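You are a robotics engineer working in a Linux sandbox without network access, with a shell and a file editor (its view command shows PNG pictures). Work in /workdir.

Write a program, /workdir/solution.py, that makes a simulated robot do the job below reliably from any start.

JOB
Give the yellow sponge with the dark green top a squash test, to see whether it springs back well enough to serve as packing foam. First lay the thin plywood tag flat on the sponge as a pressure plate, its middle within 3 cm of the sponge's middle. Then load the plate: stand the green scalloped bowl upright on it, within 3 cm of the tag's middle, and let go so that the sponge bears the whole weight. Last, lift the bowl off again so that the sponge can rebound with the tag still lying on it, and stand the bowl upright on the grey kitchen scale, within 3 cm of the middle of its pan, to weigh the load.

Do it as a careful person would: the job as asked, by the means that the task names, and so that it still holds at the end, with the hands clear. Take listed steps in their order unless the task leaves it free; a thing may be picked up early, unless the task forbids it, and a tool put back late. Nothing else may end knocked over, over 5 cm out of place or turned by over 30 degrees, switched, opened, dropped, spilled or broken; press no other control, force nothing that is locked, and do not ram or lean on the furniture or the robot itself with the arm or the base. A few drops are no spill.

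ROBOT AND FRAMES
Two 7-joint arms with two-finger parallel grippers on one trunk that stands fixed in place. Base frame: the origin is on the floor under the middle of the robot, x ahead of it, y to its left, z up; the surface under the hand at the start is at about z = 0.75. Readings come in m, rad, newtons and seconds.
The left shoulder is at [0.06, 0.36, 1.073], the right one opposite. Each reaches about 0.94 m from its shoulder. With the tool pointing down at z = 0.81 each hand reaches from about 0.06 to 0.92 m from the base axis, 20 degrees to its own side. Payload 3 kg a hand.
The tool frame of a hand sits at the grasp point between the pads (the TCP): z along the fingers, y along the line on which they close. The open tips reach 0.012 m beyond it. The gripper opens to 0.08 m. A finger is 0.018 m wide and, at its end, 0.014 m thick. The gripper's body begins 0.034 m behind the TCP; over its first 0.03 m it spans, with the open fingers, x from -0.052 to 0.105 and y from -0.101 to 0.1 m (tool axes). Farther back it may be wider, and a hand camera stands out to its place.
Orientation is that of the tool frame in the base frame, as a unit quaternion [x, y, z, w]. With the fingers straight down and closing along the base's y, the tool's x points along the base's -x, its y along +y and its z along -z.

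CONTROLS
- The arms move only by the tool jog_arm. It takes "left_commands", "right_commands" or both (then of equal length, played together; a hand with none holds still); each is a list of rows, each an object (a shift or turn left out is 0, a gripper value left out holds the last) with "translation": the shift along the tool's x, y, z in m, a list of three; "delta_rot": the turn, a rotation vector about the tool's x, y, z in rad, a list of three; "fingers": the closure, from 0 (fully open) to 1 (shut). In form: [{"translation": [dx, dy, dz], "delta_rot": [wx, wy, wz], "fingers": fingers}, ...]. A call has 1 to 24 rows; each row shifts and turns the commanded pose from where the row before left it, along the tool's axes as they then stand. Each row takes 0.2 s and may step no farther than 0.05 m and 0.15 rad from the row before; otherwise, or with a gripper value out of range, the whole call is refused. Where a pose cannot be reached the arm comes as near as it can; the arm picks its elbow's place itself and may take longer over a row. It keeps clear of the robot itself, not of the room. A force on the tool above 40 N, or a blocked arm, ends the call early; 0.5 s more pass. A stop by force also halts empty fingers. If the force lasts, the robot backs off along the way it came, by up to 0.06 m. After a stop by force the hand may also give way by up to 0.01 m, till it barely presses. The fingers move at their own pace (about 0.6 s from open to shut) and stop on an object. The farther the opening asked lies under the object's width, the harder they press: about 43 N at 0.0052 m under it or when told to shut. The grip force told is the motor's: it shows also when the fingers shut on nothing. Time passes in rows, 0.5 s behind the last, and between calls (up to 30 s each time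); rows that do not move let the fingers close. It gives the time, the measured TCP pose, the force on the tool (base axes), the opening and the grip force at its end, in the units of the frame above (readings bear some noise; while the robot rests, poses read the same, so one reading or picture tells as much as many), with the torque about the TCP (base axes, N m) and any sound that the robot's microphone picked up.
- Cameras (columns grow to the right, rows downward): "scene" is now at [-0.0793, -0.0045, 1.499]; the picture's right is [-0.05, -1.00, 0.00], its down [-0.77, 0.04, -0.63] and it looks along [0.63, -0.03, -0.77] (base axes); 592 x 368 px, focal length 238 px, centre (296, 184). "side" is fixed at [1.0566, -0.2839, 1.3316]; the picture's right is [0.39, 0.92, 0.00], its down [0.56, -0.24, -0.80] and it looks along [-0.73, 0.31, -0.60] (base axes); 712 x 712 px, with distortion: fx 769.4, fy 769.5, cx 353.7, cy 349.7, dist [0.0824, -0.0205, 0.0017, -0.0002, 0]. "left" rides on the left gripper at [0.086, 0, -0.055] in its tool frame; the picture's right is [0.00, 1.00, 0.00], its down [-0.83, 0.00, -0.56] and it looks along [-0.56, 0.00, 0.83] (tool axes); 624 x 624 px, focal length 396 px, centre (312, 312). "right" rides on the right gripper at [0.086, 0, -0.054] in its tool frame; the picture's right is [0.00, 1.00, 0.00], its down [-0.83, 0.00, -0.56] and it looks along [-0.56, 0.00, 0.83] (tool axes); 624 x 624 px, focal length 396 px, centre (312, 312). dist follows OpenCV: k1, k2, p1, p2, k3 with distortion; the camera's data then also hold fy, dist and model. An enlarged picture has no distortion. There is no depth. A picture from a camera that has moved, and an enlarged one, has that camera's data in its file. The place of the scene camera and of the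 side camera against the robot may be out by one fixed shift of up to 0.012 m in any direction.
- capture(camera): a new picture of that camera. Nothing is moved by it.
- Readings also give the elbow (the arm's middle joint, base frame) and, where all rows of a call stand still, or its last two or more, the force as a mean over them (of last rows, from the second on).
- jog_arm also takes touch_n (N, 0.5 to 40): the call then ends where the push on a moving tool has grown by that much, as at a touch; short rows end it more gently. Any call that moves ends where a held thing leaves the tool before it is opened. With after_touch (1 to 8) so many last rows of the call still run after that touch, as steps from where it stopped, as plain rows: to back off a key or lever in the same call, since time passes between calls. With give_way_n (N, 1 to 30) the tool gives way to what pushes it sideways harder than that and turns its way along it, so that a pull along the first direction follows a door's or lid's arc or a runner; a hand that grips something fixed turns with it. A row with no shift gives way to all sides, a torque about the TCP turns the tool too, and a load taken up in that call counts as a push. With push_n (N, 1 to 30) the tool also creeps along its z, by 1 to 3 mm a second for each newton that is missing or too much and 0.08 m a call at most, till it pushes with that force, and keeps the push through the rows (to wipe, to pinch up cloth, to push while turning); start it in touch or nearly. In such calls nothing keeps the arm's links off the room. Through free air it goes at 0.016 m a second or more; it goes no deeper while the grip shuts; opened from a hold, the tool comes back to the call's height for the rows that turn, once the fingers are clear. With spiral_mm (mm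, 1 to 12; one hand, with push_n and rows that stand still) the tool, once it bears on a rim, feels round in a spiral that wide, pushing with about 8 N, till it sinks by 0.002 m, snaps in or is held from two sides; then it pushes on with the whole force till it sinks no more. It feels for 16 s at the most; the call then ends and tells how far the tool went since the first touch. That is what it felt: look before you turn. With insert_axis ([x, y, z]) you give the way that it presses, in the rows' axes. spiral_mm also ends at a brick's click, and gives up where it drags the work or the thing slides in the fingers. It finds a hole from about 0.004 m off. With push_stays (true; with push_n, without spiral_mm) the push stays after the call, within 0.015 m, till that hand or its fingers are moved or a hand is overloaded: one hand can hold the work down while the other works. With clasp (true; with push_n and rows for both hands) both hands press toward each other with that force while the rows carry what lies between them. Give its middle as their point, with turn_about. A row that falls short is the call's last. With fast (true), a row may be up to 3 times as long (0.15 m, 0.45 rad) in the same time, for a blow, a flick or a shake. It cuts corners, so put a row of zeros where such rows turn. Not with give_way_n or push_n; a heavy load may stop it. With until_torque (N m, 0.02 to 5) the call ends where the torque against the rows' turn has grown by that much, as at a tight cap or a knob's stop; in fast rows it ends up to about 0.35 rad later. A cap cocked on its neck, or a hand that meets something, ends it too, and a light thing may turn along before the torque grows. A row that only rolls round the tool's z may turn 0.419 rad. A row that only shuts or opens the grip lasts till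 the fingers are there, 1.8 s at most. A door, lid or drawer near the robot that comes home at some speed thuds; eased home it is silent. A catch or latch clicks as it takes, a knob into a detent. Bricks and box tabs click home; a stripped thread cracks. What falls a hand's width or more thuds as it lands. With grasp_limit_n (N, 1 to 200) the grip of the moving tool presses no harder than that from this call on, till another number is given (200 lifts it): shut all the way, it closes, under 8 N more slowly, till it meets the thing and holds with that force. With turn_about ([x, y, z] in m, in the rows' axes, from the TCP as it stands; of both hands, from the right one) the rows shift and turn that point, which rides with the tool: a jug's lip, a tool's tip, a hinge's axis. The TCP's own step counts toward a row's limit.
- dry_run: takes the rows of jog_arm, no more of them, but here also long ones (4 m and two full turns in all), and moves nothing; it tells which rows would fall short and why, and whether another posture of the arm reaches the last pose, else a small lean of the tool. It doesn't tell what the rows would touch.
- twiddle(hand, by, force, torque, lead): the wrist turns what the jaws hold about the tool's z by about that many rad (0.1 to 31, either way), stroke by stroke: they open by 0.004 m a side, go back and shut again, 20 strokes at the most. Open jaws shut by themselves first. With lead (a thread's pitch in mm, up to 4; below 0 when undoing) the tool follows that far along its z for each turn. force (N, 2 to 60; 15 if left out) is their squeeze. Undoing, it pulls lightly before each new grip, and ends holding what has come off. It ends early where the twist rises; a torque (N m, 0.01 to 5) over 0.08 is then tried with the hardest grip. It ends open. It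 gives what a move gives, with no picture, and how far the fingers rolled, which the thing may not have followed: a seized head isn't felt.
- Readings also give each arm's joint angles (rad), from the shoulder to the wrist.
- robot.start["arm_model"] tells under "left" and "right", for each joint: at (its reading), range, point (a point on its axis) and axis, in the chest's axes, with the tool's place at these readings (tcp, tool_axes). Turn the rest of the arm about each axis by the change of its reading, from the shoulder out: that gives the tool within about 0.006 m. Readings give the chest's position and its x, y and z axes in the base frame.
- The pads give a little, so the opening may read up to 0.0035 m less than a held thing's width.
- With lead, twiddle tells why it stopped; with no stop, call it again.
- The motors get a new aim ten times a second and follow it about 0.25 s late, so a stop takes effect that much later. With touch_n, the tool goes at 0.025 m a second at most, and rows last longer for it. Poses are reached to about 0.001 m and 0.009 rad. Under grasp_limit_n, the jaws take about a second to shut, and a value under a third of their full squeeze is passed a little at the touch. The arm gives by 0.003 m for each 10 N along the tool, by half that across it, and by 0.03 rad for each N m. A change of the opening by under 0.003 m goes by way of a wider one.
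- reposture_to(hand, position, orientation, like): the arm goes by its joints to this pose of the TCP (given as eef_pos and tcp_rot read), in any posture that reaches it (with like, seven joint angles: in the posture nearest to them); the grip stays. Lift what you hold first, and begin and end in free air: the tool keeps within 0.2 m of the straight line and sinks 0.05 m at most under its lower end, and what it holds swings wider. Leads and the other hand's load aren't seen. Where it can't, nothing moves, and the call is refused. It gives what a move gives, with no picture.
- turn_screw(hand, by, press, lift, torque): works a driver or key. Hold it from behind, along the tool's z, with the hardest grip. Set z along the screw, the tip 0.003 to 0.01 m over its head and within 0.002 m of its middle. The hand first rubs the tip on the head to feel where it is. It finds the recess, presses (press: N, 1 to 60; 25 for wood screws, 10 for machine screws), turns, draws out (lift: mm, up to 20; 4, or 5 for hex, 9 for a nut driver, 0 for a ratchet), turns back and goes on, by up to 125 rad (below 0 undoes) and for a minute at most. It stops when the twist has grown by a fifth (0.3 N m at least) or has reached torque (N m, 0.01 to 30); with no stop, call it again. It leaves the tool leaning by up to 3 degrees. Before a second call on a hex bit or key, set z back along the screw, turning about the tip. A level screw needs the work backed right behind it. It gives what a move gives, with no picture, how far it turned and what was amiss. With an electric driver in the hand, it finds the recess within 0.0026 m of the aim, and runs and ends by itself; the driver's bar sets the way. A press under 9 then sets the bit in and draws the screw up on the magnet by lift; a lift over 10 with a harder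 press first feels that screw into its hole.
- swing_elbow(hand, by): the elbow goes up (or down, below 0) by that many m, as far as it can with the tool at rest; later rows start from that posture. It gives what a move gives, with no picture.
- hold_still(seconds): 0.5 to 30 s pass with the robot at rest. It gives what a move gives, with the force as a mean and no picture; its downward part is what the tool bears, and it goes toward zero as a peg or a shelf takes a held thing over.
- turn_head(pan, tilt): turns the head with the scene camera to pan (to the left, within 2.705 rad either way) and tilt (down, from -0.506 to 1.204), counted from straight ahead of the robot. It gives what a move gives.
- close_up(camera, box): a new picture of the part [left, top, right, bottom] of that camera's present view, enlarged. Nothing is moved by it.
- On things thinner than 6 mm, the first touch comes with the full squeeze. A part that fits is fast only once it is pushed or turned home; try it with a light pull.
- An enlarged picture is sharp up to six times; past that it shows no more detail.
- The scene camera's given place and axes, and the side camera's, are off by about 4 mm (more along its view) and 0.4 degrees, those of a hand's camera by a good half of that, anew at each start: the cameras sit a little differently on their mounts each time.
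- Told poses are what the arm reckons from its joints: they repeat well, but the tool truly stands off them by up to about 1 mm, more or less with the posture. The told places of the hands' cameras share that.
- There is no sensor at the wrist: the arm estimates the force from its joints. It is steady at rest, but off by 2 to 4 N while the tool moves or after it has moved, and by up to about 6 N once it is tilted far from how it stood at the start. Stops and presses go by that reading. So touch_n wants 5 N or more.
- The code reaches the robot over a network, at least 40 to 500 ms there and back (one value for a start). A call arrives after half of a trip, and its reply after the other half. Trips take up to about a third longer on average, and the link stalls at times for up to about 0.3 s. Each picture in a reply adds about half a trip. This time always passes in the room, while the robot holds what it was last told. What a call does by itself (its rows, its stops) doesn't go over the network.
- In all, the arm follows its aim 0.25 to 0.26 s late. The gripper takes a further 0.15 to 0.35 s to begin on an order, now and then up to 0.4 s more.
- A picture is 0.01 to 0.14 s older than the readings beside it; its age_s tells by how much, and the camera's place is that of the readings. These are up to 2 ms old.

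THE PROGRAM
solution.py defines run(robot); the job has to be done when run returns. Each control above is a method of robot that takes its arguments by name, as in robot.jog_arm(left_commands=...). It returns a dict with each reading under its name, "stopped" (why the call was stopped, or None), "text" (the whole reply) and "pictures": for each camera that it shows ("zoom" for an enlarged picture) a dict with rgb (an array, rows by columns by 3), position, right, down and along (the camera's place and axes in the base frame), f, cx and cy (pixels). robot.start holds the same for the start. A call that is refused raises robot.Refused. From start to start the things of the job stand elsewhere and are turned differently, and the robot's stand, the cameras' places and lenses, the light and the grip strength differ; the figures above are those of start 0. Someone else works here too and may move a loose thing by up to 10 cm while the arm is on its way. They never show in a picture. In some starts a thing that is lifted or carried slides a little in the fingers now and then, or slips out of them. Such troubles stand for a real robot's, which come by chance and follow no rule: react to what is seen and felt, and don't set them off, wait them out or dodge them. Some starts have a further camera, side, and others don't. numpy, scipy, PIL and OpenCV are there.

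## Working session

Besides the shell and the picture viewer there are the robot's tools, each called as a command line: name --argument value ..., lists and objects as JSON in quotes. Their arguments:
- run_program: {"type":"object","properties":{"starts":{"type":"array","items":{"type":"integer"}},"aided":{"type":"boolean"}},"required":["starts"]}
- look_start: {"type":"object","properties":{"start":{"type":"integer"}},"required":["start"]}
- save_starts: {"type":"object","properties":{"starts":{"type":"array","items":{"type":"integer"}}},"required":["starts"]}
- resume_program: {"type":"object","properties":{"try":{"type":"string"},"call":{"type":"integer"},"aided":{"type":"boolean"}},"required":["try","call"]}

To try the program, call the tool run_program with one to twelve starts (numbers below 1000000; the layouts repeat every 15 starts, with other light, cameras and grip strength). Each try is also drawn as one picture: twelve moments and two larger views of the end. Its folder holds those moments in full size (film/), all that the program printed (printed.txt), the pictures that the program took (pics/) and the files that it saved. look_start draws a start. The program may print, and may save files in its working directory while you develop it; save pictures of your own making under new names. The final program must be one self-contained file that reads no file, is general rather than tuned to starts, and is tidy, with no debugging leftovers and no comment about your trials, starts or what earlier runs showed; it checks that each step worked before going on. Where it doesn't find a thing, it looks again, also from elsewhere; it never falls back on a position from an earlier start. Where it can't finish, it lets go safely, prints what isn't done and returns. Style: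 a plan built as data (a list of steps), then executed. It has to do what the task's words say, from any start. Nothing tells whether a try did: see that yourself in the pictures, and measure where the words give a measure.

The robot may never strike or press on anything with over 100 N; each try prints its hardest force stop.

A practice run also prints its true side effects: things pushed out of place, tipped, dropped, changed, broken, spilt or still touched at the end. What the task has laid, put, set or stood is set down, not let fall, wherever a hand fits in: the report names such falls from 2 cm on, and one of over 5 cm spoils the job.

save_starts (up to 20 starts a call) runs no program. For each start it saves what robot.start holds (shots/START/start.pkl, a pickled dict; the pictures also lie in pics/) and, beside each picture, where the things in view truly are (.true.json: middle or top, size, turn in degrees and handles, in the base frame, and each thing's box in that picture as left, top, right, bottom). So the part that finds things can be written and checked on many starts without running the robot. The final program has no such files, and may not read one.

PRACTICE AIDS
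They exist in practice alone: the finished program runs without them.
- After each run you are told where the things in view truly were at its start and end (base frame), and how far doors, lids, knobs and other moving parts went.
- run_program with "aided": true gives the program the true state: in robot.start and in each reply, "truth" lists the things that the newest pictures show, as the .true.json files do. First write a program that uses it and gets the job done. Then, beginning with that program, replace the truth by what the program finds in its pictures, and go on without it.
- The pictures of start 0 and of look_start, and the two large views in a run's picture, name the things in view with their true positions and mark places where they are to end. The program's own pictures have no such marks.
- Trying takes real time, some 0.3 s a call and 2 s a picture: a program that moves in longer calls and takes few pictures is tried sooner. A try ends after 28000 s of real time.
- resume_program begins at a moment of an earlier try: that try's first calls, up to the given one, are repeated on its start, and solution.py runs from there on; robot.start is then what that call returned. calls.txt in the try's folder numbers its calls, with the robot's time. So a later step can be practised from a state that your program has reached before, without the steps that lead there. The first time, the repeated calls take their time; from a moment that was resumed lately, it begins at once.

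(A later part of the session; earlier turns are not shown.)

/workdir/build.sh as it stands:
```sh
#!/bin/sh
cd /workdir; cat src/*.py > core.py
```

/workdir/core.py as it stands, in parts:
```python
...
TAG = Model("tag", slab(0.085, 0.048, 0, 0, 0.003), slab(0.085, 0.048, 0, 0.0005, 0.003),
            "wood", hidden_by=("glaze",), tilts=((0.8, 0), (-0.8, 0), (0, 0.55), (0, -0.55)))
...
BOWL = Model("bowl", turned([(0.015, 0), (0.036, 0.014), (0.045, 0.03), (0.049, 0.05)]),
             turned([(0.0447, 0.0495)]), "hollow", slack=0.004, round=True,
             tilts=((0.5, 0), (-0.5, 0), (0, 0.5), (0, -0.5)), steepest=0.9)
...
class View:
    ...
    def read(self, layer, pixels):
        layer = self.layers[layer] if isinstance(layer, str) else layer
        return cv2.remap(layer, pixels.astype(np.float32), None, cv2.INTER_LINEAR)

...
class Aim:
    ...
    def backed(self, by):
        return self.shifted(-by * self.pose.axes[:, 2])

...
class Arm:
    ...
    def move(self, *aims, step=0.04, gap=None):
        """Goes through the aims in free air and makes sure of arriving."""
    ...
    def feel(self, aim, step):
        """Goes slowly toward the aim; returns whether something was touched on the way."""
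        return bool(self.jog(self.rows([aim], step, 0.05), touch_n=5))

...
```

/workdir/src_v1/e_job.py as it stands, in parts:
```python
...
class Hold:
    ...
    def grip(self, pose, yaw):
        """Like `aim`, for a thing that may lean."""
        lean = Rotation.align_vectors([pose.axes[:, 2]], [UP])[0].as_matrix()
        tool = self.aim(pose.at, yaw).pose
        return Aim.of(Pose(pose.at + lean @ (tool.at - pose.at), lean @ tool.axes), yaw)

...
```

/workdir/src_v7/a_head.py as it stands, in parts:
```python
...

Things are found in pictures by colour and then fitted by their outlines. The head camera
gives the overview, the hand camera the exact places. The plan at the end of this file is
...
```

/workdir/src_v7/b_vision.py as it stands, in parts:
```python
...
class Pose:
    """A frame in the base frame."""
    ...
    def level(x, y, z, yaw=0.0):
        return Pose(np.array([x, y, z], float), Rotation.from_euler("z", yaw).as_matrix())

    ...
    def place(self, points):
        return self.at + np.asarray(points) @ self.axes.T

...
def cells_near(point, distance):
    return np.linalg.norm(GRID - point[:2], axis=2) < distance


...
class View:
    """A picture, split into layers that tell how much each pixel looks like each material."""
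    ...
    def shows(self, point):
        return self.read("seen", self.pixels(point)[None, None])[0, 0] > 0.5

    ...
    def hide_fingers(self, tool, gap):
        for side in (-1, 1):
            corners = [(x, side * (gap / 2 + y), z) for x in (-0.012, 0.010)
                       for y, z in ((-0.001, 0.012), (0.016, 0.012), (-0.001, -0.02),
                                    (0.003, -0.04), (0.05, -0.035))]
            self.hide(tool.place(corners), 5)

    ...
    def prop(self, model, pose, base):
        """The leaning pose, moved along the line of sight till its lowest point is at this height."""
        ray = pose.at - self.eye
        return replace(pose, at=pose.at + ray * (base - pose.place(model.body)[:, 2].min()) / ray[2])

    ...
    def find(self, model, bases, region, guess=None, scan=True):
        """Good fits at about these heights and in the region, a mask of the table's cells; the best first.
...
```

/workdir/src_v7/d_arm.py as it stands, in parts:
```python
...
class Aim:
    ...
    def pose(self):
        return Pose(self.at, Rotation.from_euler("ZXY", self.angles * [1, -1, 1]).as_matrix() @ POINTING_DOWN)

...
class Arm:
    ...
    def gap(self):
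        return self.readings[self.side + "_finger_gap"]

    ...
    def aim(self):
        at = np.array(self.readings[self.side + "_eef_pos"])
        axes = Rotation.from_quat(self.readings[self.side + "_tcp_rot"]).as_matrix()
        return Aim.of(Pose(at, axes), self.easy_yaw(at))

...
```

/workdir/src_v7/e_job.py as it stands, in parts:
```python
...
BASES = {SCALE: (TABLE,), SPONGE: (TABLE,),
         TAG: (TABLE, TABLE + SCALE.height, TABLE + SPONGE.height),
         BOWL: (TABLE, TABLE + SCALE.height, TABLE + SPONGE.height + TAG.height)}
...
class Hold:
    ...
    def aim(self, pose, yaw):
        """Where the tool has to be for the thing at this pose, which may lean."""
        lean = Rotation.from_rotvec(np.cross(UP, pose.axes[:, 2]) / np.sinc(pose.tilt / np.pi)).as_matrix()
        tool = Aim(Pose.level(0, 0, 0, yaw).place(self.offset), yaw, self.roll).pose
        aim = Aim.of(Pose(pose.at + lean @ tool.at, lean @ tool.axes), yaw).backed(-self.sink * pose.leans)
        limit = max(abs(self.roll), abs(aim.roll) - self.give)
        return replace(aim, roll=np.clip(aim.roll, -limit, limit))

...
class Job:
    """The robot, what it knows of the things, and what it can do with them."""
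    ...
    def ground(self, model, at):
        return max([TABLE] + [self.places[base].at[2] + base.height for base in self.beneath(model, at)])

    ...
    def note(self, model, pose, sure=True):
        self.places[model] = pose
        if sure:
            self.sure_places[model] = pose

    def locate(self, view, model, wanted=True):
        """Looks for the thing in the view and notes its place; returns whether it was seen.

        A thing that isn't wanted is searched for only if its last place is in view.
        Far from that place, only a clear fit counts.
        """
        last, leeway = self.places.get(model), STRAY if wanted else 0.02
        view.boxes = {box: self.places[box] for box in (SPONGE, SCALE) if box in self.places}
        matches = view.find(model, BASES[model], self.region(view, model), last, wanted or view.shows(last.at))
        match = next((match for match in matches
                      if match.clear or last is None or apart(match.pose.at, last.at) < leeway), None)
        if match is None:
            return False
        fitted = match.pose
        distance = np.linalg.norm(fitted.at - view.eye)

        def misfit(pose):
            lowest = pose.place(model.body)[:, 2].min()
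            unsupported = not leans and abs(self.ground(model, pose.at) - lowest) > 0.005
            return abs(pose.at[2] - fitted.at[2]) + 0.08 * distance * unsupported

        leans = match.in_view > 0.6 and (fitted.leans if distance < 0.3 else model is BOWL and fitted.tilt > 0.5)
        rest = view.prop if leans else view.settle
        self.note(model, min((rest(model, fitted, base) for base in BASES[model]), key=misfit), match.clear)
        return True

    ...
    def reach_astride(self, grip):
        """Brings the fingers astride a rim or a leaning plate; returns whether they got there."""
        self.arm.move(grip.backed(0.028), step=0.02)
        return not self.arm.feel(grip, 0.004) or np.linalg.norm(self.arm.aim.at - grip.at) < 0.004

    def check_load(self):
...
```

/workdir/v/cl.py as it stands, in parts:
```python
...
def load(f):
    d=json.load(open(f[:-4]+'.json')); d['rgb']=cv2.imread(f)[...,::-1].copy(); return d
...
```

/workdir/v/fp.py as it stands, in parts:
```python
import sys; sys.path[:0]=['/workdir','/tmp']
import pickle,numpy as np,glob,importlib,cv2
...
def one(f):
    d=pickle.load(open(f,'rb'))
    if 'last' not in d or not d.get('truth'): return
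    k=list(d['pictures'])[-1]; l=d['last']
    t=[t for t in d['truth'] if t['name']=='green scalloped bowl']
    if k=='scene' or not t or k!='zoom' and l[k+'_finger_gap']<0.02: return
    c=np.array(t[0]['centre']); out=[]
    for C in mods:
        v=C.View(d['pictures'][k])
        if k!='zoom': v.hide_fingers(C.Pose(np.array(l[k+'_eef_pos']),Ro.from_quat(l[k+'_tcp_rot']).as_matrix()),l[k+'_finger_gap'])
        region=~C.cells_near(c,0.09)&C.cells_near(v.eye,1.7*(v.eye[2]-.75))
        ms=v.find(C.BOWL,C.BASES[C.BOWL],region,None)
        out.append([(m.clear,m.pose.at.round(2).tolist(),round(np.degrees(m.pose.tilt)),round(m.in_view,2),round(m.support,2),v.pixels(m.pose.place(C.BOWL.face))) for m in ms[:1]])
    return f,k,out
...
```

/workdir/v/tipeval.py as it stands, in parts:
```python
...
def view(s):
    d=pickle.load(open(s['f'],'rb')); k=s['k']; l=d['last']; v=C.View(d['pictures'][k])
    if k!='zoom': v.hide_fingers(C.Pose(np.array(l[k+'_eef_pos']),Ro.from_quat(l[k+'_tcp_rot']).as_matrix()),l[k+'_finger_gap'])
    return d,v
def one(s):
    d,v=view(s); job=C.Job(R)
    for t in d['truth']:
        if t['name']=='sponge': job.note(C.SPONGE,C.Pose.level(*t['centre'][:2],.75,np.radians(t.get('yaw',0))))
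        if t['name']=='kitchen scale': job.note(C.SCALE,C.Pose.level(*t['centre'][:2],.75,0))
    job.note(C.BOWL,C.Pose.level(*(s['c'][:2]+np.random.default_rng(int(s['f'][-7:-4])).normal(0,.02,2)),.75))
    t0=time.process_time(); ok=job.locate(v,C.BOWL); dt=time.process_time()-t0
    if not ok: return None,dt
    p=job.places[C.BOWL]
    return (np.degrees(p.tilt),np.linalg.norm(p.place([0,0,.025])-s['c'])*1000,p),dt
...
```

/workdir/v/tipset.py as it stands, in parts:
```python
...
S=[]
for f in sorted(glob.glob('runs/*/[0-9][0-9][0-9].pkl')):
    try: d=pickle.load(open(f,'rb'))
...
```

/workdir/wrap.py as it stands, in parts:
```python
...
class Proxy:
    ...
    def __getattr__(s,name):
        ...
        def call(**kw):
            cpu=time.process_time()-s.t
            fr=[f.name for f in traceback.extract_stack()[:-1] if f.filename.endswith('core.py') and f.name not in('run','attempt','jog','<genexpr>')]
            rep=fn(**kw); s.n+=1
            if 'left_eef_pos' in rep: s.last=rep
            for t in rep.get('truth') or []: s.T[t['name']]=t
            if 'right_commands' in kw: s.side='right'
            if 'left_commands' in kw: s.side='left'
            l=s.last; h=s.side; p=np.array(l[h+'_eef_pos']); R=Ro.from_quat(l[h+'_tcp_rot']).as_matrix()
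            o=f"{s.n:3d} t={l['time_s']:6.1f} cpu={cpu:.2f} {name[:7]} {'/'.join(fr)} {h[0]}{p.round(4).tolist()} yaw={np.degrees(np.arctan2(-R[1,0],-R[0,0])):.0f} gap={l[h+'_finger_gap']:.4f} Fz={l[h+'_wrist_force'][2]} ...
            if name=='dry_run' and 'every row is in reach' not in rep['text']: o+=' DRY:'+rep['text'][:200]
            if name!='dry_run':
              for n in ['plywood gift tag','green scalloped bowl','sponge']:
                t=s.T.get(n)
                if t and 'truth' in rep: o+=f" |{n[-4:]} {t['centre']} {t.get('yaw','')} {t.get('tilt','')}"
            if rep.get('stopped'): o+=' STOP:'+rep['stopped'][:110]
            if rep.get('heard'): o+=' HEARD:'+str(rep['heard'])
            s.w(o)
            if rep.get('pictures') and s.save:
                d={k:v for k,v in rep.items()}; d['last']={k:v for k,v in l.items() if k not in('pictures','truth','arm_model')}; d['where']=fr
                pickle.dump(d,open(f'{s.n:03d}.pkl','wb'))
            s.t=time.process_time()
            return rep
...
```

View /tmp/m.png

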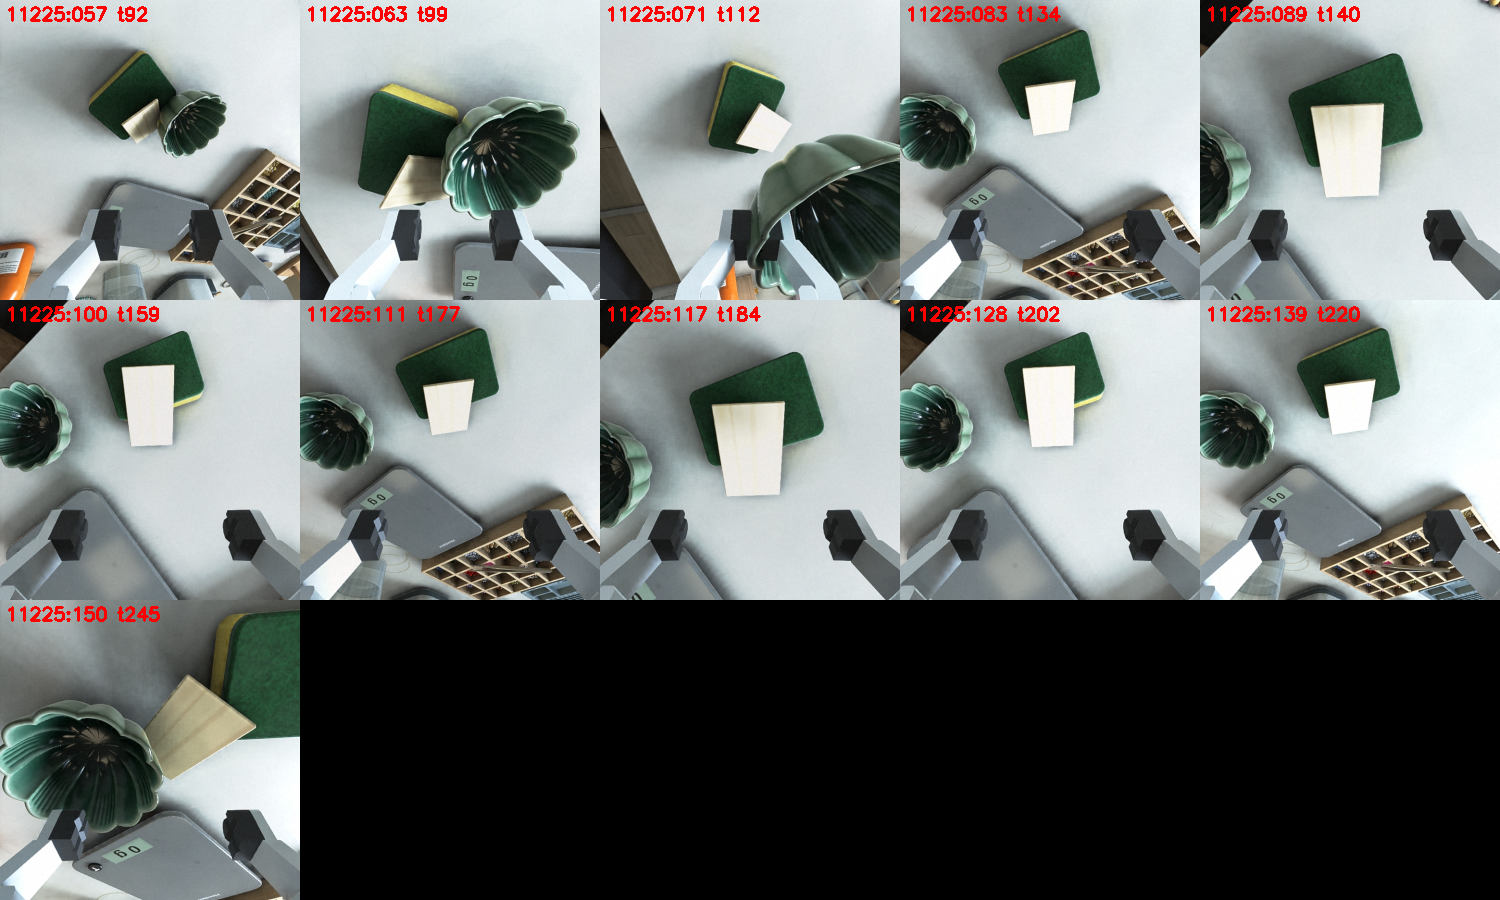

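```bash
cd /workdir && cat > v/leanz.py <<'EOF'
import sys,glob,pickle,numpy as np,cv2,collections
sys.path.insert(0,'/workdir'); import core as C
from scipy.spatial.transform import Rotation as Ro
from multiprocessing import Pool
cv2.setNumThreads(1)
class R: start={}
def one(f):
    try: d=pickle.load(open(f,'rb'))
    except Exception: return []
    if 'last' not in d or not d.get('truth'): return []
    k=list(d['pictures'])[-1]; l=d['last']
    if k not in('left','right') or l[k+'_finger_gap']<0.02: return []
    T={t['name']:t for t in d['truth']}; out=[]
    for name,M in(('plywood gift tag',C.TAG),('green scalloped bowl',C.BOWL)):
        t=T.get(name)
        if not t or (t.get('tilt') or 0)<12: continue
        c=np.array(t['centre']); v=C.View(d['pictures'][k]); dist=np.linalg.norm(c-v.eye)
        v.hide_fingers(C.Pose(np.array(l[k+'_eef_pos']),Ro.from_quat(l[k+'_tcp_rot']).as_matrix()),l[k+'_finger_gap'])
        if dist>.3 or not v.shows(c): continue
        job=C.Job(R)
        if 'kitchen scale' in T: job.note(C.SCALE,C.Pose.level(*T['kitchen scale']['centre'][:2],.75,0))
        if 'sponge' in T:
            job.note(C.SPONGE,C.Pose.level(*T['sponge']['centre'][:2],.75,np.radians(T['sponge'].get('yaw') or 0))); job.locate(v,C.SPONGE)
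        v.boxes=dict(job.places)
        ms=v.find(M,C.BASES[M],C.cells_near(c,.06),C.Pose.level(*c[:2],c[2]-M.height/2,np.radians(t.get('yaw') or 0)))
        if not ms or ms[0].in_view<=.6 or abs(np.degrees(ms[0].pose.tilt)-t['tilt'])>9: continue
        p=ms[0].pose; props=[v.prop(M,p,b) for b in C.BASES[M]]
        def uns(q):
            b=q.place(M.body); low=b[b[:,2].argmin()]; return abs(job.ground(M,low)-low[2])>.005
        def floats(q):
            b=q.place(M.body); low=b[b[:,2].argmin()]; return low[2]-job.ground(M,low)>.005
        now=min(props,key=lambda q:abs(q.at[2]-p.at[2]))
        sup=min(props,key=lambda q:abs(q.at[2]-p.at[2])+.08*dist*uns(q))
        sup2=min(props,key=lambda q:abs(q.at[2]-p.at[2])+.04*dist*uns(q))
        e=lambda q:(q.place([0,0,M.height/2])-c)[2]*1000
        out.append((M.name,f.split('/')[1],tuple(np.round(c,2)),dist,[e(q) for q in(p,now,sup,sup2)]))
    return out
fs=sorted(glob.glob('runs/*/[0-9][0-9][0-9].pkl'))
with Pool(2) as p: res=sum(p.map(one,fs,8),[])
pickle.dump(res,open('/tmp/leanz.pkl','wb'))
for n in('tag','bowl'):
  for lo,hi in((0,.15),(.15,.3)):
    G=collections.defaultdict(list)
    for r in res:
        if r[0]==n and lo<r[3]<=hi: G[r[1:3]].append(r[4])
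    E=np.array([np.median(v,0) for v in G.values()])
    print(n,lo,hi,len(E),'raw/now/sup/sup2 mean',E.mean(0).round(1),'rms',np.sqrt((E**2).mean(0)).round(1),'>+5',(E>5).sum(0),'<-7',(E<-7).sum(0))
EOF
timeout 560 python v/leanz.py
```

```text
tag 0 0.15 7 raw/now/sup/sup2 mean [-0.  -0.3 -0.3 -0.3] rms [3.3 0.8 0.8 0.8] >+5 [1 0 0 0] <-7 [0 0 0 0]
tag 0.15 0.3 60 raw/now/sup/sup2 mean [-2.6 -1.5 -2.7 -2.7] rms [6.2 6.2 7.7 7.7] >+5 [3 3 2 2] <-7 [5 4 8 8]
bowl 0 0.15 2 raw/now/sup/sup2 mean [-5.1 -8.   1.   1. ] rms [ 5.7 11.8  1.   1. ] >+5 [0 0 0 0] <-7 [1 1 0 0]
bowl 0.15 0.3 34 raw/now/sup/sup2 mean [-3.4  0.1  0.9  0.9] rms [5.5 4.5 2.1 2.1] >+5 [0 0 0 0] <-7 [5 2 1 1]
```

```bash
cd /workdir && python - <<'EOF'
def sub(f,a,b):
    s=open(f).read(); assert s.count(a)==1,(f,a,s.count(a)); open(f,'w').write(s.replace(a,b))
E='src/e_job.py'
sub(E,'''        def misfit(pose):
            lowest = pose.place(model.body)[:, 2].min()
            unsupported = not leans and abs(self.ground(model, pose.at) - lowest) > 0.005
            return abs(pose.at[2] - fitted.at[2]) + 0.08 * distance * unsupported

        leans = match.in_view > 0.6 and (fitted.leans if distance < 0.3 else model is BOWL and fitted.tilt > 0.5)
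''','''        def misfit(pose):
            lowest = min(pose.place(model.body), key=lambda point: point[2]) if leans else pose.at
            unsupported = not may_hang and abs(self.ground(model, lowest) - lowest[2]) > 0.005
            return abs(pose.at[2] - fitted.at[2]) + 0.08 * distance * unsupported

''')
sub(E,'''        distance = np.linalg.norm(fitted.at - view.eye)
''','''        distance = np.linalg.norm(fitted.at - view.eye)
        leans = match.in_view > 0.6 and (fitted.leans if distance < 0.3 else model is BOWL and fitted.tilt > 0.5)
        may_hang = leans and model is TAG
''')
sub(E,'''        """Brings the fingers astride a rim or a leaning plate; returns whether they got there."""
        self.arm.move(grip.backed(0.028), step=0.02)
        return not self.arm.feel(grip, 0.004) or np.linalg.norm(self.arm.aim.at - grip.at) < 0.004
''','''        """Brings the fingers astride a rim or a leaning plate, deeper after misses; returns whether they are."""
        self.arm.move(grip.backed(0.028), step=0.02)
        self.arm.feel(grip.backed(-0.005 * min(self.failed_grips, 2)), 0.004)
        return (grip.at - self.arm.aim.at) @ grip.pose.axes[:, 2] < 0.004
''')
EOF
./build.sh; awk 'length>115{print FILENAME": "FNR}' core.py; python v/tipeval.py core | grep -E "^(045|near|far|zoom|cpu)"; cp dev_solution.py solution.py
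```

```text
045_start11225 {'ok': 27, 'wrong': 2}
far {'level': 3, 'ok': 11, 'miss': 1}
near {'miss': 3, 'ok': 201, 'wrong': 3}
zoom {'ok': 4, 'level': 2}
cpu mean 0.29 max 0.53
```

resume_program --try "049_start11225" --call 80 --aided true

```text
start 11225: the program ran to its end; ended at 338 s after 131 calls; force stops 0; side effects: none; picture: runs/050_start11225/film.png
truly, at the start (base frame, m): plywood gift tag middle [0.632, 0.14, 0.751], turned 90.0 degrees; sponge middle [0.46, 0.126, 0.766]; green scalloped bowl middle [0.624, 0.273, 0.775], turned -96.0 degrees; kitchen scale pan top [0.618, -0.1, 0.768], turned -90.0 degrees; kitchen scale tare button middle [0.514, -0.155, 0.769], slid to -0.0 (shut 0.0, open 0.002); kitchen scale middle [0.6, -0.1, 0.759], turned -90.0 degrees; glue remover spray trigger middle [0.344, -0.28, 0.93], turned to -0.0 degrees (shut 0.0, open 20.0); glue remover spray middle [0.37, -0.265, 0.862], turned 30.0 degrees; pink bead strand middle [0.573, 0.382, 0.759]; measuring jug middle [0.65, -0.34, 0.822], turned -70.0 degrees; ash gem box middle [0.661, 0.46, 0.769], turned 91.0 degrees; jewellery box lid middle [0.405, 0.46, 0.806], turned to -0.0 degrees (shut 0.0, open 100.0); beaded wire bangle middle [0.43, 0.29, 0.753], turned 90.0 degrees; green bead strand middle [0.746, -0.132, 0.758]; green bead strand middle [0.757, -0.149, 0.756]; peach bead strand middle [0.756, -0.052, 0.759]
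truly, at the end (base frame, m): plywood gift tag middle [0.452, 0.124, 0.784], turned 66.0 degrees; sponge middle [0.447, 0.122, 0.766]; green scalloped bowl middle [0.621, -0.104, 0.793], turned -120.0 degrees; kitchen scale pan top [0.618, -0.1, 0.768], turned -90.0 degrees; toggles drawer middle [0.389, -0.399, 0.884], slid to 0.0 (shut 0.0, open 0.11); steel hoops drawer middle [0.389, -0.506, 0.884], slid to 0.0 (shut 0.0, open 0.11); glue remover spray trigger middle [0.344, -0.28, 0.93], turned to -0.0 degrees (shut 0.0, open 20.0); star charms drawer middle [0.389, -0.614, 0.884], slid to 0.0 (shut 0.0, open 0.11); wood beads drawer middle [0.389, -0.399, 0.828], slid to 0.0 (shut 0.0, open 0.11); brass wire drawer middle [0.389, -0.506, 0.828], slid to 0.0 (shut 0.0, open 0.11); findings chest middle [0.385, -0.56, 0.837], turned 90.0 degrees; jewellery box lid middle [0.405, 0.46, 0.806], turned to -0.0 degrees (shut 0.0, open 100.0); glue remover spray middle [0.37, -0.265, 0.862], turned 30.0 degrees; repairs drawer middle [0.389, -0.399, 0.772], slid to 0.0 (shut 0.0, open 0.11); walnut jewellery box middle [0.405, 0.46, 0.775], turned 90.0 degrees; tags drawer middle [0.389, -0.506, 0.772], slid to 0.0 (shut 0.0, open 0.11)
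truly, parts that move: kitchen scale tare button slides from 0 (shut) to 2 (open) mm: -0 at the start, -0 to -0 on the way, -0 at the end; glue remover spray trigger turns from 0 (shut) to 20 (open) degrees: -0 at the start, -0 to -0 on the way, -0 at the end; jewellery box lid turns from 0 (shut) to 100 (open) degrees: -0 at the start, -0 to -0 on the way, -0 at the end; toggles drawer slides from 0 (shut) to 110 (open) mm: 0 at the start, 0 to 0 on the way, 0 at the end; wood beads drawer slides from 0 (shut) to 110 (open) mm: 0 at the start, 0 to 0 on the way, 0 at the end; brass wire drawer slides from 0 (shut) to 110 (open) mm: 0 at the start, 0 to 0 on the way, 0 at the end; repairs drawer slides from 0 (shut) to 110 (open) mm: 0 at the start, 0 to 0 on the way, 0 at the end; tags drawer slides from 0 (shut) to 110 (open) mm: 0 at the start, 0 to 0 on the way, 0 at the end
t=169 fingers didn't get hold of the tag
t=190 tag slipped out of the fingers
t=221 tag slipped out of the fingers
t=296 bowl slipped out of the fingers
```

```bash
cd /workdir && cp solution_v6.py.txt solution.py
```

```text
(no output)
```

```bash
cd /workdir && ./build.sh && rm -rf src_v7 && cp -r src src_v7 && cp core.py solution.py && cp core.py solution_v7.py.txt && python -m py_compile solution.py && diff solution_v6.py.txt solution.py | grep -c '^[<>]'; python -m pyflakes solution.py 2>&1 | head -5
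```

```text
46
python3.13: No module named pyflakes
```

run_program --starts '[11469,11530,11591,11652,11713,11774,11835,11896,11957,12018,12079,12140]'

```text
start 11469: the program ran to its end; ended at 130 s after 104 calls; force stops 0; side effects: none; picture: runs/051_start11469/film.png
truly, at the start (base frame, m): plywood gift tag middle [0.347, 0.015, 0.751], turned 90.0 degrees; sponge middle [0.393, -0.148, 0.766]; green scalloped bowl middle [0.553, 0.218, 0.775], turned 4.0 degrees; kitchen scale pan top [0.618, -0.15, 0.768], turned -90.0 degrees; measuring jug middle [0.65, -0.39, 0.822], turned -70.0 degrees; toggles drawer middle [0.389, -0.449, 0.884], slid to 0.0 (shut 0.0, open 0.11); glue remover spray trigger middle [0.343, -0.33, 0.93], turned to -0.0 degrees (shut 0.0, open 20.0); glue remover spray middle [0.37, -0.315, 0.862], turned 30.0 degrees; wood beads drawer middle [0.389, -0.449, 0.828], slid to 0.0 (shut 0.0, open 0.11); kitchen scale tare button middle [0.514, -0.205, 0.769], slid to -0.0 (shut 0.0, open 0.002); steel hoops drawer middle [0.389, -0.556, 0.884], slid to 0.0 (shut 0.0, open 0.11); kitchen scale middle [0.6, -0.15, 0.759], turned -90.0 degrees; beaded wire bangle middle [0.6, -0.55, 0.753], turned 90.0 degrees; repairs drawer middle [0.389, -0.449, 0.772], slid to 0.0 (shut 0.0, open 0.11); beaded wire bangle middle [0.43, 0.24, 0.753], turned 90.0 degrees; green bead strand middle [0.757, -0.199, 0.756]
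truly, at the end (base frame, m): plywood gift tag middle [0.396, -0.143, 0.784], turned 132.0 degrees; sponge middle [0.394, -0.147, 0.766]; green scalloped bowl middle [0.622, -0.149, 0.793], turned -19.0 degrees; kitchen scale pan top [0.618, -0.15, 0.768], turned -90.0 degrees; glue remover spray trigger middle [0.343, -0.33, 0.93], turned to -0.0 degrees (shut 0.0, open 20.0); toggles drawer middle [0.389, -0.449, 0.884], slid to 0.0 (shut 0.0, open 0.11); steel hoops drawer middle [0.389, -0.556, 0.884], slid to 0.0 (shut 0.0, open 0.11); wood beads drawer middle [0.389, -0.449, 0.828], slid to 0.0 (shut 0.0, open 0.11); jewellery box lid middle [0.405, 0.41, 0.806], turned to -0.0 degrees (shut 0.0, open 100.0); brass wire drawer middle [0.389, -0.556, 0.828], slid to 0.0 (shut 0.0, open 0.11); glue remover spray middle [0.37, -0.315, 0.862], turned 30.0 degrees; star charms drawer middle [0.389, -0.664, 0.884], slid to 0.0 (shut 0.0, open 0.11); findings chest middle [0.385, -0.61, 0.837], turned 90.0 degrees; repairs drawer middle [0.389, -0.449, 0.772], slid to 0.0 (shut 0.0, open 0.11); measuring jug middle [0.65, -0.39, 0.822], turned -70.0 degrees; walnut jewellery box middle [0.405, 0.41, 0.775], turned 90.0 degrees
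truly, parts that move: toggles drawer slides from 0 (shut) to 110 (open) mm: 0 at the start, 0 to 0 on the way, 0 at the end; glue remover spray trigger turns from 0 (shut) to 20 (open) degrees: -0 at the start, -0 to -0 on the way, -0 at the end; wood beads drawer slides from 0 (shut) to 110 (open) mm: 0 at the start, 0 to 0 on the way, 0 at the end; kitchen scale tare button slides from 0 (shut) to 2 (open) mm: -0 at the start, -0 to -0 on the way, -0 at the end; steel hoops drawer slides from 0 (shut) to 110 (open) mm: 0 at the start, 0 to 0 on the way, 0 at the end; repairs drawer slides from 0 (shut) to 110 (open) mm: 0 at the start, 0 to 0 on the way, 0 at the end; jewellery box lid turns from 0 (shut) to 100 (open) degrees: -0 at the start, -0 to -0 on the way, -0 at the end; brass wire drawer slides from 0 (shut) to 110 (open) mm: 0 at the start, 0 to 0 on the way, 0 at the end
done: find the four things
setback: the tag slipped out of the fingers
setback: stopped in row 3 (left hand): the held thing left the tool; the commanded pose is now the measured one
setback: the tag slipped out of the fingers
done: lay the tag on the sponge
setback: the bowl slipped out of the fingers
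setback: stopped in row 2 (left hand): the held thing left the tool; the commanded pose is now the measured one
done: stand the bowl on the tag
done: let the sponge bear the bowl
done: stand the bowl on the scale
done: see that the tag still lies on the sponge
done: take the hands clear

start 11530: the program ran to its end; ended at 98 s after 75 calls; force stops 0; side effects: none; picture: runs/051_start11530/film.png
truly, at the start (base frame, m): plywood gift tag middle [0.488, 0.076, 0.751], turned 90.0 degrees; sponge middle [0.466, -0.088, 0.766]; green scalloped bowl middle [0.665, 0.195, 0.775], turned 119.0 degrees; kitchen scale pan top [0.668, -0.1, 0.768], turned -90.0 degrees; glue remover spray trigger middle [0.393, -0.28, 0.93], turned to -0.0 degrees (shut 0.0, open 20.0); glue remover spray middle [0.42, -0.265, 0.862], turned 30.0 degrees; toggles drawer middle [0.439, -0.399, 0.884], slid to 0.0 (shut 0.0, open 0.11); beaded wire bangle middle [0.48, 0.29, 0.753], turned 90.0 degrees; wood beads drawer middle [0.439, -0.399, 0.828], slid to 0.0 (shut 0.0, open 0.11); jewellery box lid middle [0.455, 0.46, 0.806], turned to -0.0 degrees (shut 0.0, open 100.0); kitchen scale tare button middle [0.564, -0.155, 0.769], slid to -0.0 (shut 0.0, open 0.002); walnut jewellery box middle [0.455, 0.46, 0.775], turned 90.0 degrees; repairs drawer middle [0.439, -0.399, 0.772], slid to 0.0 (shut 0.0, open 0.11); pink bead strand middle [0.623, 0.382, 0.759]; steel hoops drawer middle [0.439, -0.506, 0.884], slid to 0.0 (shut 0.0, open 0.11); measuring jug middle [0.7, -0.34, 0.822], turned -70.0 degrees
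truly, at the end (base frame, m): plywood gift tag middle [0.468, -0.089, 0.784], turned 22.0 degrees; sponge middle [0.466, -0.088, 0.766]; green scalloped bowl middle [0.669, -0.098, 0.793], turned 124.0 degrees; kitchen scale pan top [0.668, -0.1, 0.768], turned -90.0 degrees; toggles drawer middle [0.439, -0.399, 0.884], slid to 0.0 (shut 0.0, open 0.11); steel hoops drawer middle [0.439, -0.506, 0.884], slid to 0.0 (shut 0.0, open 0.11); glue remover spray trigger middle [0.393, -0.28, 0.93], turned to -0.0 degrees (shut 0.0, open 20.0); star charms drawer middle [0.439, -0.614, 0.884], slid to 0.0 (shut 0.0, open 0.11); wood beads drawer middle [0.439, -0.399, 0.828], slid to 0.0 (shut 0.0, open 0.11); brass wire drawer middle [0.439, -0.506, 0.828], slid to 0.0 (shut 0.0, open 0.11); findings chest middle [0.435, -0.56, 0.837], turned 90.0 degrees; jewellery box lid middle [0.455, 0.46, 0.806], turned to -0.0 degrees (shut 0.0, open 100.0); glue remover spray middle [0.42, -0.265, 0.862], turned 30.0 degrees; waxed cord drawer middle [0.439, -0.614, 0.828], slid to 0.0 (shut 0.0, open 0.11); repairs drawer middle [0.439, -0.399, 0.772], slid to 0.0 (shut 0.0, open 0.11); walnut jewellery box middle [0.455, 0.46, 0.775], turned 90.0 degrees
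truly, parts that move: glue remover spray trigger turns from 0 (shut) to 20 (open) degrees: -0 at the start, -0 to -0 on the way, -0 at the end; toggles drawer slides from 0 (shut) to 110 (open) mm: 0 at the start, 0 to 0 on the way, 0 at the end; wood beads drawer slides from 0 (shut) to 110 (open) mm: 0 at the start, 0 to 0 on the way, 0 at the end; jewellery box lid turns from 0 (shut) to 100 (open) degrees: -0 at the start, -0 to -0 on the way, -0 at the end; kitchen scale tare button slides from 0 (shut) to 2 (open) mm: -0 at the start, -0 to -0 on the way, -0 at the end; repairs drawer slides from 0 (shut) to 110 (open) mm: 0 at the start, 0 to 0 on the way, 0 at the end; steel hoops drawer slides from 0 (shut) to 110 (open) mm: 0 at the start, 0 to 0 on the way, 0 at the end; brass wire drawer slides from 0 (shut) to 110 (open) mm: 0 at the start, 0 to 0 on the way, 0 at the end
done: find the four things
setback: the tag has moved
done: lay the tag on the sponge
done: stand the bowl on the tag
done: let the sponge bear the bowl
done: stand the bowl on the scale
done: see that the tag still lies on the sponge
done: take the hands clear

start 11591: the program ran to its end; ended at 140 s after 113 calls; force stops 0; side effects: none; picture: runs/051_start11591/film.png
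truly, at the start (base frame, m): plywood gift tag middle [0.336, 0.13, 0.751], turned 90.0 degrees; sponge middle [0.381, -0.14, 0.766]; green scalloped bowl middle [0.573, 0.135, 0.775], turned -78.0 degrees; kitchen scale pan top [0.618, -0.15, 0.768], turned -90.0 degrees; kitchen scale tare button middle [0.514, -0.205, 0.769], slid to -0.0 (shut 0.0, open 0.002); glue remover spray trigger middle [0.344, -0.33, 0.93], turned to -0.0 degrees (shut 0.0, open 20.0); glue remover spray middle [0.37, -0.315, 0.862], turned 30.0 degrees; kitchen scale middle [0.6, -0.15, 0.759], turned -90.0 degrees; measuring jug middle [0.65, -0.39, 0.822], turned -70.0 degrees; pink bead strand middle [0.573, 0.332, 0.759]; ash gem box middle [0.661, 0.41, 0.769], turned 91.0 degrees; beaded wire bangle middle [0.43, 0.24, 0.753], turned 90.0 degrees; green bead strand middle [0.746, -0.182, 0.758]; green bead strand middle [0.757, -0.199, 0.756]; amber bead strand middle [0.834, 0.312, 0.76]; heart print bead middle [0.819, 0.071, 0.756], turned 100.0 degrees
truly, at the end (base frame, m): plywood gift tag middle [0.387, -0.145, 0.784], turned 56.0 degrees; sponge middle [0.386, -0.143, 0.766]; green scalloped bowl middle [0.619, -0.149, 0.793], turned -91.0 degrees; kitchen scale pan top [0.618, -0.15, 0.768], turned -90.0 degrees; glue remover spray trigger middle [0.344, -0.33, 0.93], turned to -0.0 degrees (shut 0.0, open 20.0); toggles drawer middle [0.389, -0.449, 0.884], slid to 0.0 (shut 0.0, open 0.11); steel hoops drawer middle [0.389, -0.556, 0.884], slid to 0.0 (shut 0.0, open 0.11); jewellery box lid middle [0.405, 0.41, 0.806], turned to -0.0 degrees (shut 0.0, open 100.0); glue remover spray middle [0.37, -0.315, 0.862], turned 30.0 degrees; star charms drawer middle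 [0.389, -0.664, 0.884], slid to 0.0 (shut 0.0, open 0.11); findings chest middle [0.385, -0.61, 0.837], turned 90.0 degrees; measuring jug middle [0.65, -0.39, 0.822], turned -70.0 degrees; walnut jewellery box middle [0.405, 0.41, 0.775], turned 90.0 degrees; blue bead strand middle [0.581, 0.477, 0.76]; pink bead strand middle [0.573, 0.332, 0.759]; shallow gift box lid middle [0.38, 0.63, 0.782], turned 96.0 degrees
truly, parts that move: kitchen scale tare button slides from 0 (shut) to 2 (open) mm: -0 at the start, -0 to -0 on the way, -0 at the end; glue remover spray trigger turns from 0 (shut) to 20 (open) degrees: -0 at the start, -0 to -0 on the way, -0 at the end; jewellery box lid turns from 0 (shut) to 100 (open) degrees: -0 at the start, -0 to -0 on the way, -0 at the end; repairs drawer slides from 0 (shut) to 110 (open) mm: 0 at the start, 0 to 0 on the way, 0 at the end; tags drawer slides from 0 (shut) to 110 (open) mm: 0 at the start, 0 to 0 on the way, 0 at the end; toggles drawer slides from 0 (shut) to 110 (open) mm: 0 at the start, 0 to 0 on the way, 0 at the end; wood beads drawer slides from 0 (shut) to 110 (open) mm: 0 at the start, 0 to 0 on the way, 0 at the end; brass wire drawer slides from 0 (shut) to 110 (open) mm: 0 at the start, 0 to 0 on the way, 0 at the end
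done: find the four things
setback: the tag slipped out of the fingers
setback: the tag slipped out of the fingers
done: lay the tag on the sponge
setback: the bowl has moved
setback: the bowl slipped out of the fingers
setback: stopped in row 3 (left hand): the held thing left the tool; the commanded pose is now the measured one
done: stand the bowl on the tag
done: let the sponge bear the bowl
done: stand the bowl on the scale
done: see that the tag still lies on the sponge
done: take the hands clear

start 11652: the program ran to its end; ended at 1594 s after 1174 calls; force stops 0; side effects: none; picture: runs/051_start11652/film.png
truly, at the start (base frame, m): plywood gift tag middle [0.577, 0.077, 0.751], turned 90.0 degrees; sponge middle [0.406, -0.134, 0.766]; green scalloped bowl middle [0.595, 0.199, 0.775], turned -105.0 degrees; kitchen scale pan top [0.618, -0.15, 0.768], turned -90.0 degrees; measuring jug middle [0.65, -0.39, 0.822], turned -70.0 degrees; pink bead strand middle [0.573, 0.332, 0.759]; beaded wire bangle middle [0.43, 0.24, 0.753], turned 90.0 degrees; glue remover spray trigger middle [0.344, -0.33, 0.93], turned to -0.0 degrees (shut 0.0, open 20.0); jewellery box lid middle [0.405, 0.41, 0.806], turned to -0.0 degrees (shut 0.0, open 100.0); kitchen scale tare button middle [0.514, -0.205, 0.769], slid to -0.0 (shut 0.0, open 0.002); kitchen scale middle [0.6, -0.15, 0.759], turned -90.0 degrees; glue remover spray middle [0.37, -0.315, 0.862], turned 30.0 degrees; toggles drawer middle [0.389, -0.449, 0.884], slid to 0.0 (shut 0.0, open 0.11); ash gem box middle [0.661, 0.41, 0.769], turned 91.0 degrees; walnut jewellery box middle [0.405, 0.41, 0.775], turned 90.0 degrees; green bead strand middle [0.746, -0.182, 0.758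]
truly, at the end (base frame, m): plywood gift tag middle [0.718, 0.146, 0.751], turned 96.0 degrees; sponge middle [0.406, -0.134, 0.766]; green scalloped bowl middle [0.592, 0.202, 0.775], turned -108.0 degrees; kitchen scale pan top [0.618, -0.15, 0.768], turned -90.0 degrees; glue remover spray trigger middle [0.344, -0.33, 0.93], turned to -0.0 degrees (shut 0.0, open 20.0); toggles drawer middle [0.389, -0.449, 0.884], slid to 0.0 (shut 0.0, open 0.11); steel hoops drawer middle [0.389, -0.556, 0.884], slid to 0.0 (shut 0.0, open 0.11); wood beads drawer middle [0.389, -0.449, 0.828], slid to 0.0 (shut 0.0, open 0.11); jewellery box lid middle [0.405, 0.41, 0.806], turned to -0.0 degrees (shut 0.0, open 100.0); brass wire drawer middle [0.389, -0.556, 0.828], slid to 0.0 (shut 0.0, open 0.11); glue remover spray middle [0.37, -0.315, 0.862], turned 30.0 degrees; star charms drawer middle [0.389, -0.664, 0.884], slid to 0.0 (shut 0.0, open 0.11); findings chest middle [0.385, -0.61, 0.837], turned 90.0 degrees; repairs drawer middle [0.389, -0.449, 0.772], slid to 0.0 (shut 0.0, open 0.11); measuring jug middle [0.65, -0.39, 0.822], turned -70.0 degrees; walnut jewellery box middle [0.405, 0.41, 0.775], turned 90.0 degrees
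truly, parts that move: glue remover spray trigger turns from 0 (shut) to 20 (open) degrees: -0 at the start, -0 to -0 on the way, -0 at the end; jewellery box lid turns from 0 (shut) to 100 (open) degrees: -0 at the start, -0 to -0 on the way, -0 at the end; kitchen scale tare button slides from 0 (shut) to 2 (open) mm: -0 at the start, -0 to -0 on the way, -0 at the end; toggles drawer slides from 0 (shut) to 110 (open) mm: 0 at the start, 0 to 0 on the way, 0 at the end; wood beads drawer slides from 0 (shut) to 110 (open) mm: 0 at the start, 0 to 0 on the way, 0 at the end; steel hoops drawer slides from 0 (shut) to 110 (open) mm: 0 at the start, 0 to 0 on the way, 0 at the end; brass wire drawer slides from 0 (shut) to 110 (open) mm: 0 at the start, 0 to 0 on the way, 0 at the end; repairs drawer slides from 0 (shut) to 110 (open) mm: 0 at the start, 0 to 0 on the way, 0 at the end
done: find the four things
setback: the tag wasn't where it had been
setback: the tag offers no grip
setback: the tag offers no grip
setback: the tag offers no grip
setback: the tag offers no grip
setback: the tag offers no grip
setback: the tag offers no grip
setback: the tag offers no grip
setback: the tag offers no grip
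setback: the tag offers no grip
setback: the tag offers no grip
setback: the tag offers no grip
setback: the tag offers no grip
setback: the tag offers no grip
setback: the tag offers no grip
setback: the tag offers no grip
setback: the tag offers no grip
setback: the tag offers no grip
setback: the tag offers no grip
setback: the tag offers no grip
not done: lay the tag on the sponge; stand the bowl on the tag; let the sponge bear the bowl; stand the bowl on the scale; see that the tag still lies on the sponge

start 11713: the program ran to its end; ended at 87 s after 65 calls; force stops 0; side effects: none; picture: runs/051_start11713/film.png
truly, at the start (base frame, m): plywood gift tag middle [0.486, 0.07, 0.751], turned 90.0 degrees; sponge middle [0.388, 0.009, 0.766]; green scalloped bowl middle [0.656, 0.207, 0.775], turned -139.0 degrees; kitchen scale pan top [0.668, -0.1, 0.768], turned -90.0 degrees; glue remover spray trigger middle [0.393, -0.28, 0.93], turned to -0.0 degrees (shut 0.0, open 20.0); glue remover spray middle [0.42, -0.265, 0.862], turned 30.0 degrees; toggles drawer middle [0.439, -0.399, 0.884], slid to 0.0 (shut 0.0, open 0.11); beaded wire bangle middle [0.48, 0.29, 0.753], turned 90.0 degrees; kitchen scale tare button middle [0.564, -0.155, 0.769], slid to -0.0 (shut 0.0, open 0.002); jewellery box lid middle [0.455, 0.46, 0.806], turned to -0.0 degrees (shut 0.0, open 100.0); wood beads drawer middle [0.439, -0.399, 0.828], slid to 0.0 (shut 0.0, open 0.11); pink bead strand middle [0.623, 0.382, 0.759]; measuring jug middle [0.7, -0.34, 0.822], turned -70.0 degrees; walnut jewellery box middle [0.455, 0.46, 0.775], turned 90.0 degrees; kitchen scale middle [0.65, -0.1, 0.759], turned -90.0 degrees; repairs drawer middle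 [0.439, -0.399, 0.772], slid to 0.0 (shut 0.0, open 0.11)
truly, at the end (base frame, m): plywood gift tag middle [0.389, 0.01, 0.784], turned 122.0 degrees; sponge middle [0.388, 0.009, 0.766]; green scalloped bowl middle [0.67, -0.097, 0.793], turned -131.0 degrees; kitchen scale pan top [0.668, -0.1, 0.768], turned -90.0 degrees; toggles drawer middle [0.439, -0.399, 0.884], slid to 0.0 (shut 0.0, open 0.11); glue remover spray trigger middle [0.393, -0.28, 0.93], turned to -0.0 degrees (shut 0.0, open 20.0); wood beads drawer middle [0.439, -0.399, 0.828], slid to 0.0 (shut 0.0, open 0.11); findings chest middle [0.435, -0.56, 0.837], turned 90.0 degrees; jewellery box lid middle [0.455, 0.46, 0.806], turned to -0.0 degrees (shut 0.0, open 100.0); glue remover spray middle [0.42, -0.265, 0.862], turned 30.0 degrees; repairs drawer middle [0.439, -0.399, 0.772], slid to 0.0 (shut 0.0, open 0.11); walnut jewellery box middle [0.455, 0.46, 0.775], turned 90.0 degrees; beaded wire bangle middle [0.48, 0.29, 0.753], turned 90.0 degrees; measuring jug middle [0.7, -0.34, 0.822], turned -70.0 degrees; pink bead strand middle [0.623, 0.382, 0.759]; blue bead strand middle [0.631, 0.527, 0.76]
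truly, parts that move: glue remover spray trigger turns from 0 (shut) to 20 (open) degrees: -0 at the start, -0 to -0 on the way, -0 at the end; toggles drawer slides from 0 (shut) to 110 (open) mm: 0 at the start, 0 to 0 on the way, 0 at the end; kitchen scale tare button slides from 0 (shut) to 2 (open) mm: -0 at the start, -0 to -0 on the way, -0 at the end; jewellery box lid turns from 0 (shut) to 100 (open) degrees: -0 at the start, -0 to -0 on the way, -0 at the end; wood beads drawer slides from 0 (shut) to 110 (open) mm: 0 at the start, 0 to 0 on the way, 0 at the end; repairs drawer slides from 0 (shut) to 110 (open) mm: 0 at the start, 0 to 0 on the way, 0 at the end
done: find the four things
done: lay the tag on the sponge
done: stand the bowl on the tag
done: let the sponge bear the bowl
done: stand the bowl on the scale
done: see that the tag still lies on the sponge
done: take the hands clear

start 11774: the program ran to its end; ended at 124 s after 88 calls; force stops 0; side effects: none; picture: runs/051_start11774/film.png
truly, at the start (base frame, m): plywood gift tag middle [0.33, 0.236, 0.751], turned 90.0 degrees; sponge middle [0.358, -0.113, 0.766]; green scalloped bowl middle [0.585, 0.178, 0.775], turned 62.0 degrees; kitchen scale pan top [0.618, -0.15, 0.768], turned -90.0 degrees; kitchen scale tare button middle [0.514, -0.205, 0.769], slid to -0.0 (shut 0.0, open 0.002); kitchen scale middle [0.6, -0.15, 0.759], turned -90.0 degrees; pink bead strand middle [0.573, 0.332, 0.759]; glue remover spray trigger middle [0.344, -0.33, 0.93], turned to -0.0 degrees (shut 0.0, open 20.0); beaded wire bangle middle [0.43, 0.24, 0.753], turned 90.0 degrees; jewellery box lid middle [0.405, 0.41, 0.806], turned to -0.0 degrees (shut 0.0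, open 100.0); measuring jug middle [0.65, -0.39, 0.822], turned -70.0 degrees; glue remover spray middle [0.37, -0.315, 0.862], turned 30.0 degrees; walnut jewellery box middle [0.405, 0.41, 0.775], turned 90.0 degrees; green bead strand middle [0.746, -0.182, 0.758]; green bead strand middle [0.757, -0.199, 0.756]; ash gem box middle [0.661, 0.41, 0.769], turned 91.0 degrees
truly, at the end (base frame, m): plywood gift tag middle [0.359, -0.112, 0.784], turned 131.0 degrees; sponge middle [0.358, -0.113, 0.766]; green scalloped bowl middle [0.621, -0.151, 0.793], turned 45.0 degrees; kitchen scale pan top [0.618, -0.15, 0.768], turned -90.0 degrees; toggles drawer middle [0.389, -0.449, 0.884], slid to 0.0 (shut 0.0, open 0.11); glue remover spray trigger middle [0.344, -0.33, 0.93], turned to -0.0 degrees (shut 0.0, open 20.0); steel hoops drawer middle [0.389, -0.556, 0.884], slid to 0.0 (shut 0.0, open 0.11); wood beads drawer middle [0.389, -0.449, 0.828], slid to 0.0 (shut 0.0, open 0.11); brass wire drawer middle [0.389, -0.556, 0.828], slid to 0.0 (shut 0.0, open 0.11); glue remover spray middle [0.37, -0.315, 0.862], turned 30.0 degrees; jewellery box lid middle [0.405, 0.41, 0.806], turned to -0.0 degrees (shut 0.0, open 100.0); star charms drawer middle [0.389, -0.664, 0.884], slid to 0.0 (shut 0.0, open 0.11); findings chest middle [0.385, -0.61, 0.837], turned 90.0 degrees; repairs drawer middle [0.389, -0.449, 0.772], slid to 0.0 (shut 0.0, open 0.11); measuring jug middle [0.65, -0.39, 0.822], turned -70.0 degrees; walnut jewellery box middle [0.405, 0.41, 0.775], turned 90.0 degrees
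truly, parts that move: kitchen scale tare button slides from 0 (shut) to 2 (open) mm: -0 at the start, -0 to -0 on the way, -0 at the end; glue remover spray trigger turns from 0 (shut) to 20 (open) degrees: -0 at the start, -0 to -0 on the way, -0 at the end; jewellery box lid turns from 0 (shut) to 100 (open) degrees: -0 at the start, -0 to -0 on the way, -0 at the end; toggles drawer slides from 0 (shut) to 110 (open) mm: 0 at the start, 0 to 0 on the way, 0 at the end; steel hoops drawer slides from 0 (shut) to 110 (open) mm: 0 at the start, 0 to 0 on the way, 0 at the end; wood beads drawer slides from 0 (shut) to 110 (open) mm: 0 at the start, 0 to 0 on the way, 0 at the end; brass wire drawer slides from 0 (shut) to 110 (open) mm: 0 at the start, 0 to 0 on the way, 0 at the end; star charms drawer slides from 0 (shut) to 110 (open) mm: 0 at the start, 0 to 0 on the way, 0 at the end
done: find the four things
done: lay the tag on the sponge
setback: the bowl has moved
done: stand the bowl on the tag
done: let the sponge bear the bowl
done: stand the bowl on the scale
done: see that the tag still lies on the sponge
done: take the hands clear

start 11835: the program ran to its end; ended at 91 s after 65 calls; force stops 0; side effects: none; picture: runs/051_start11835/film.png
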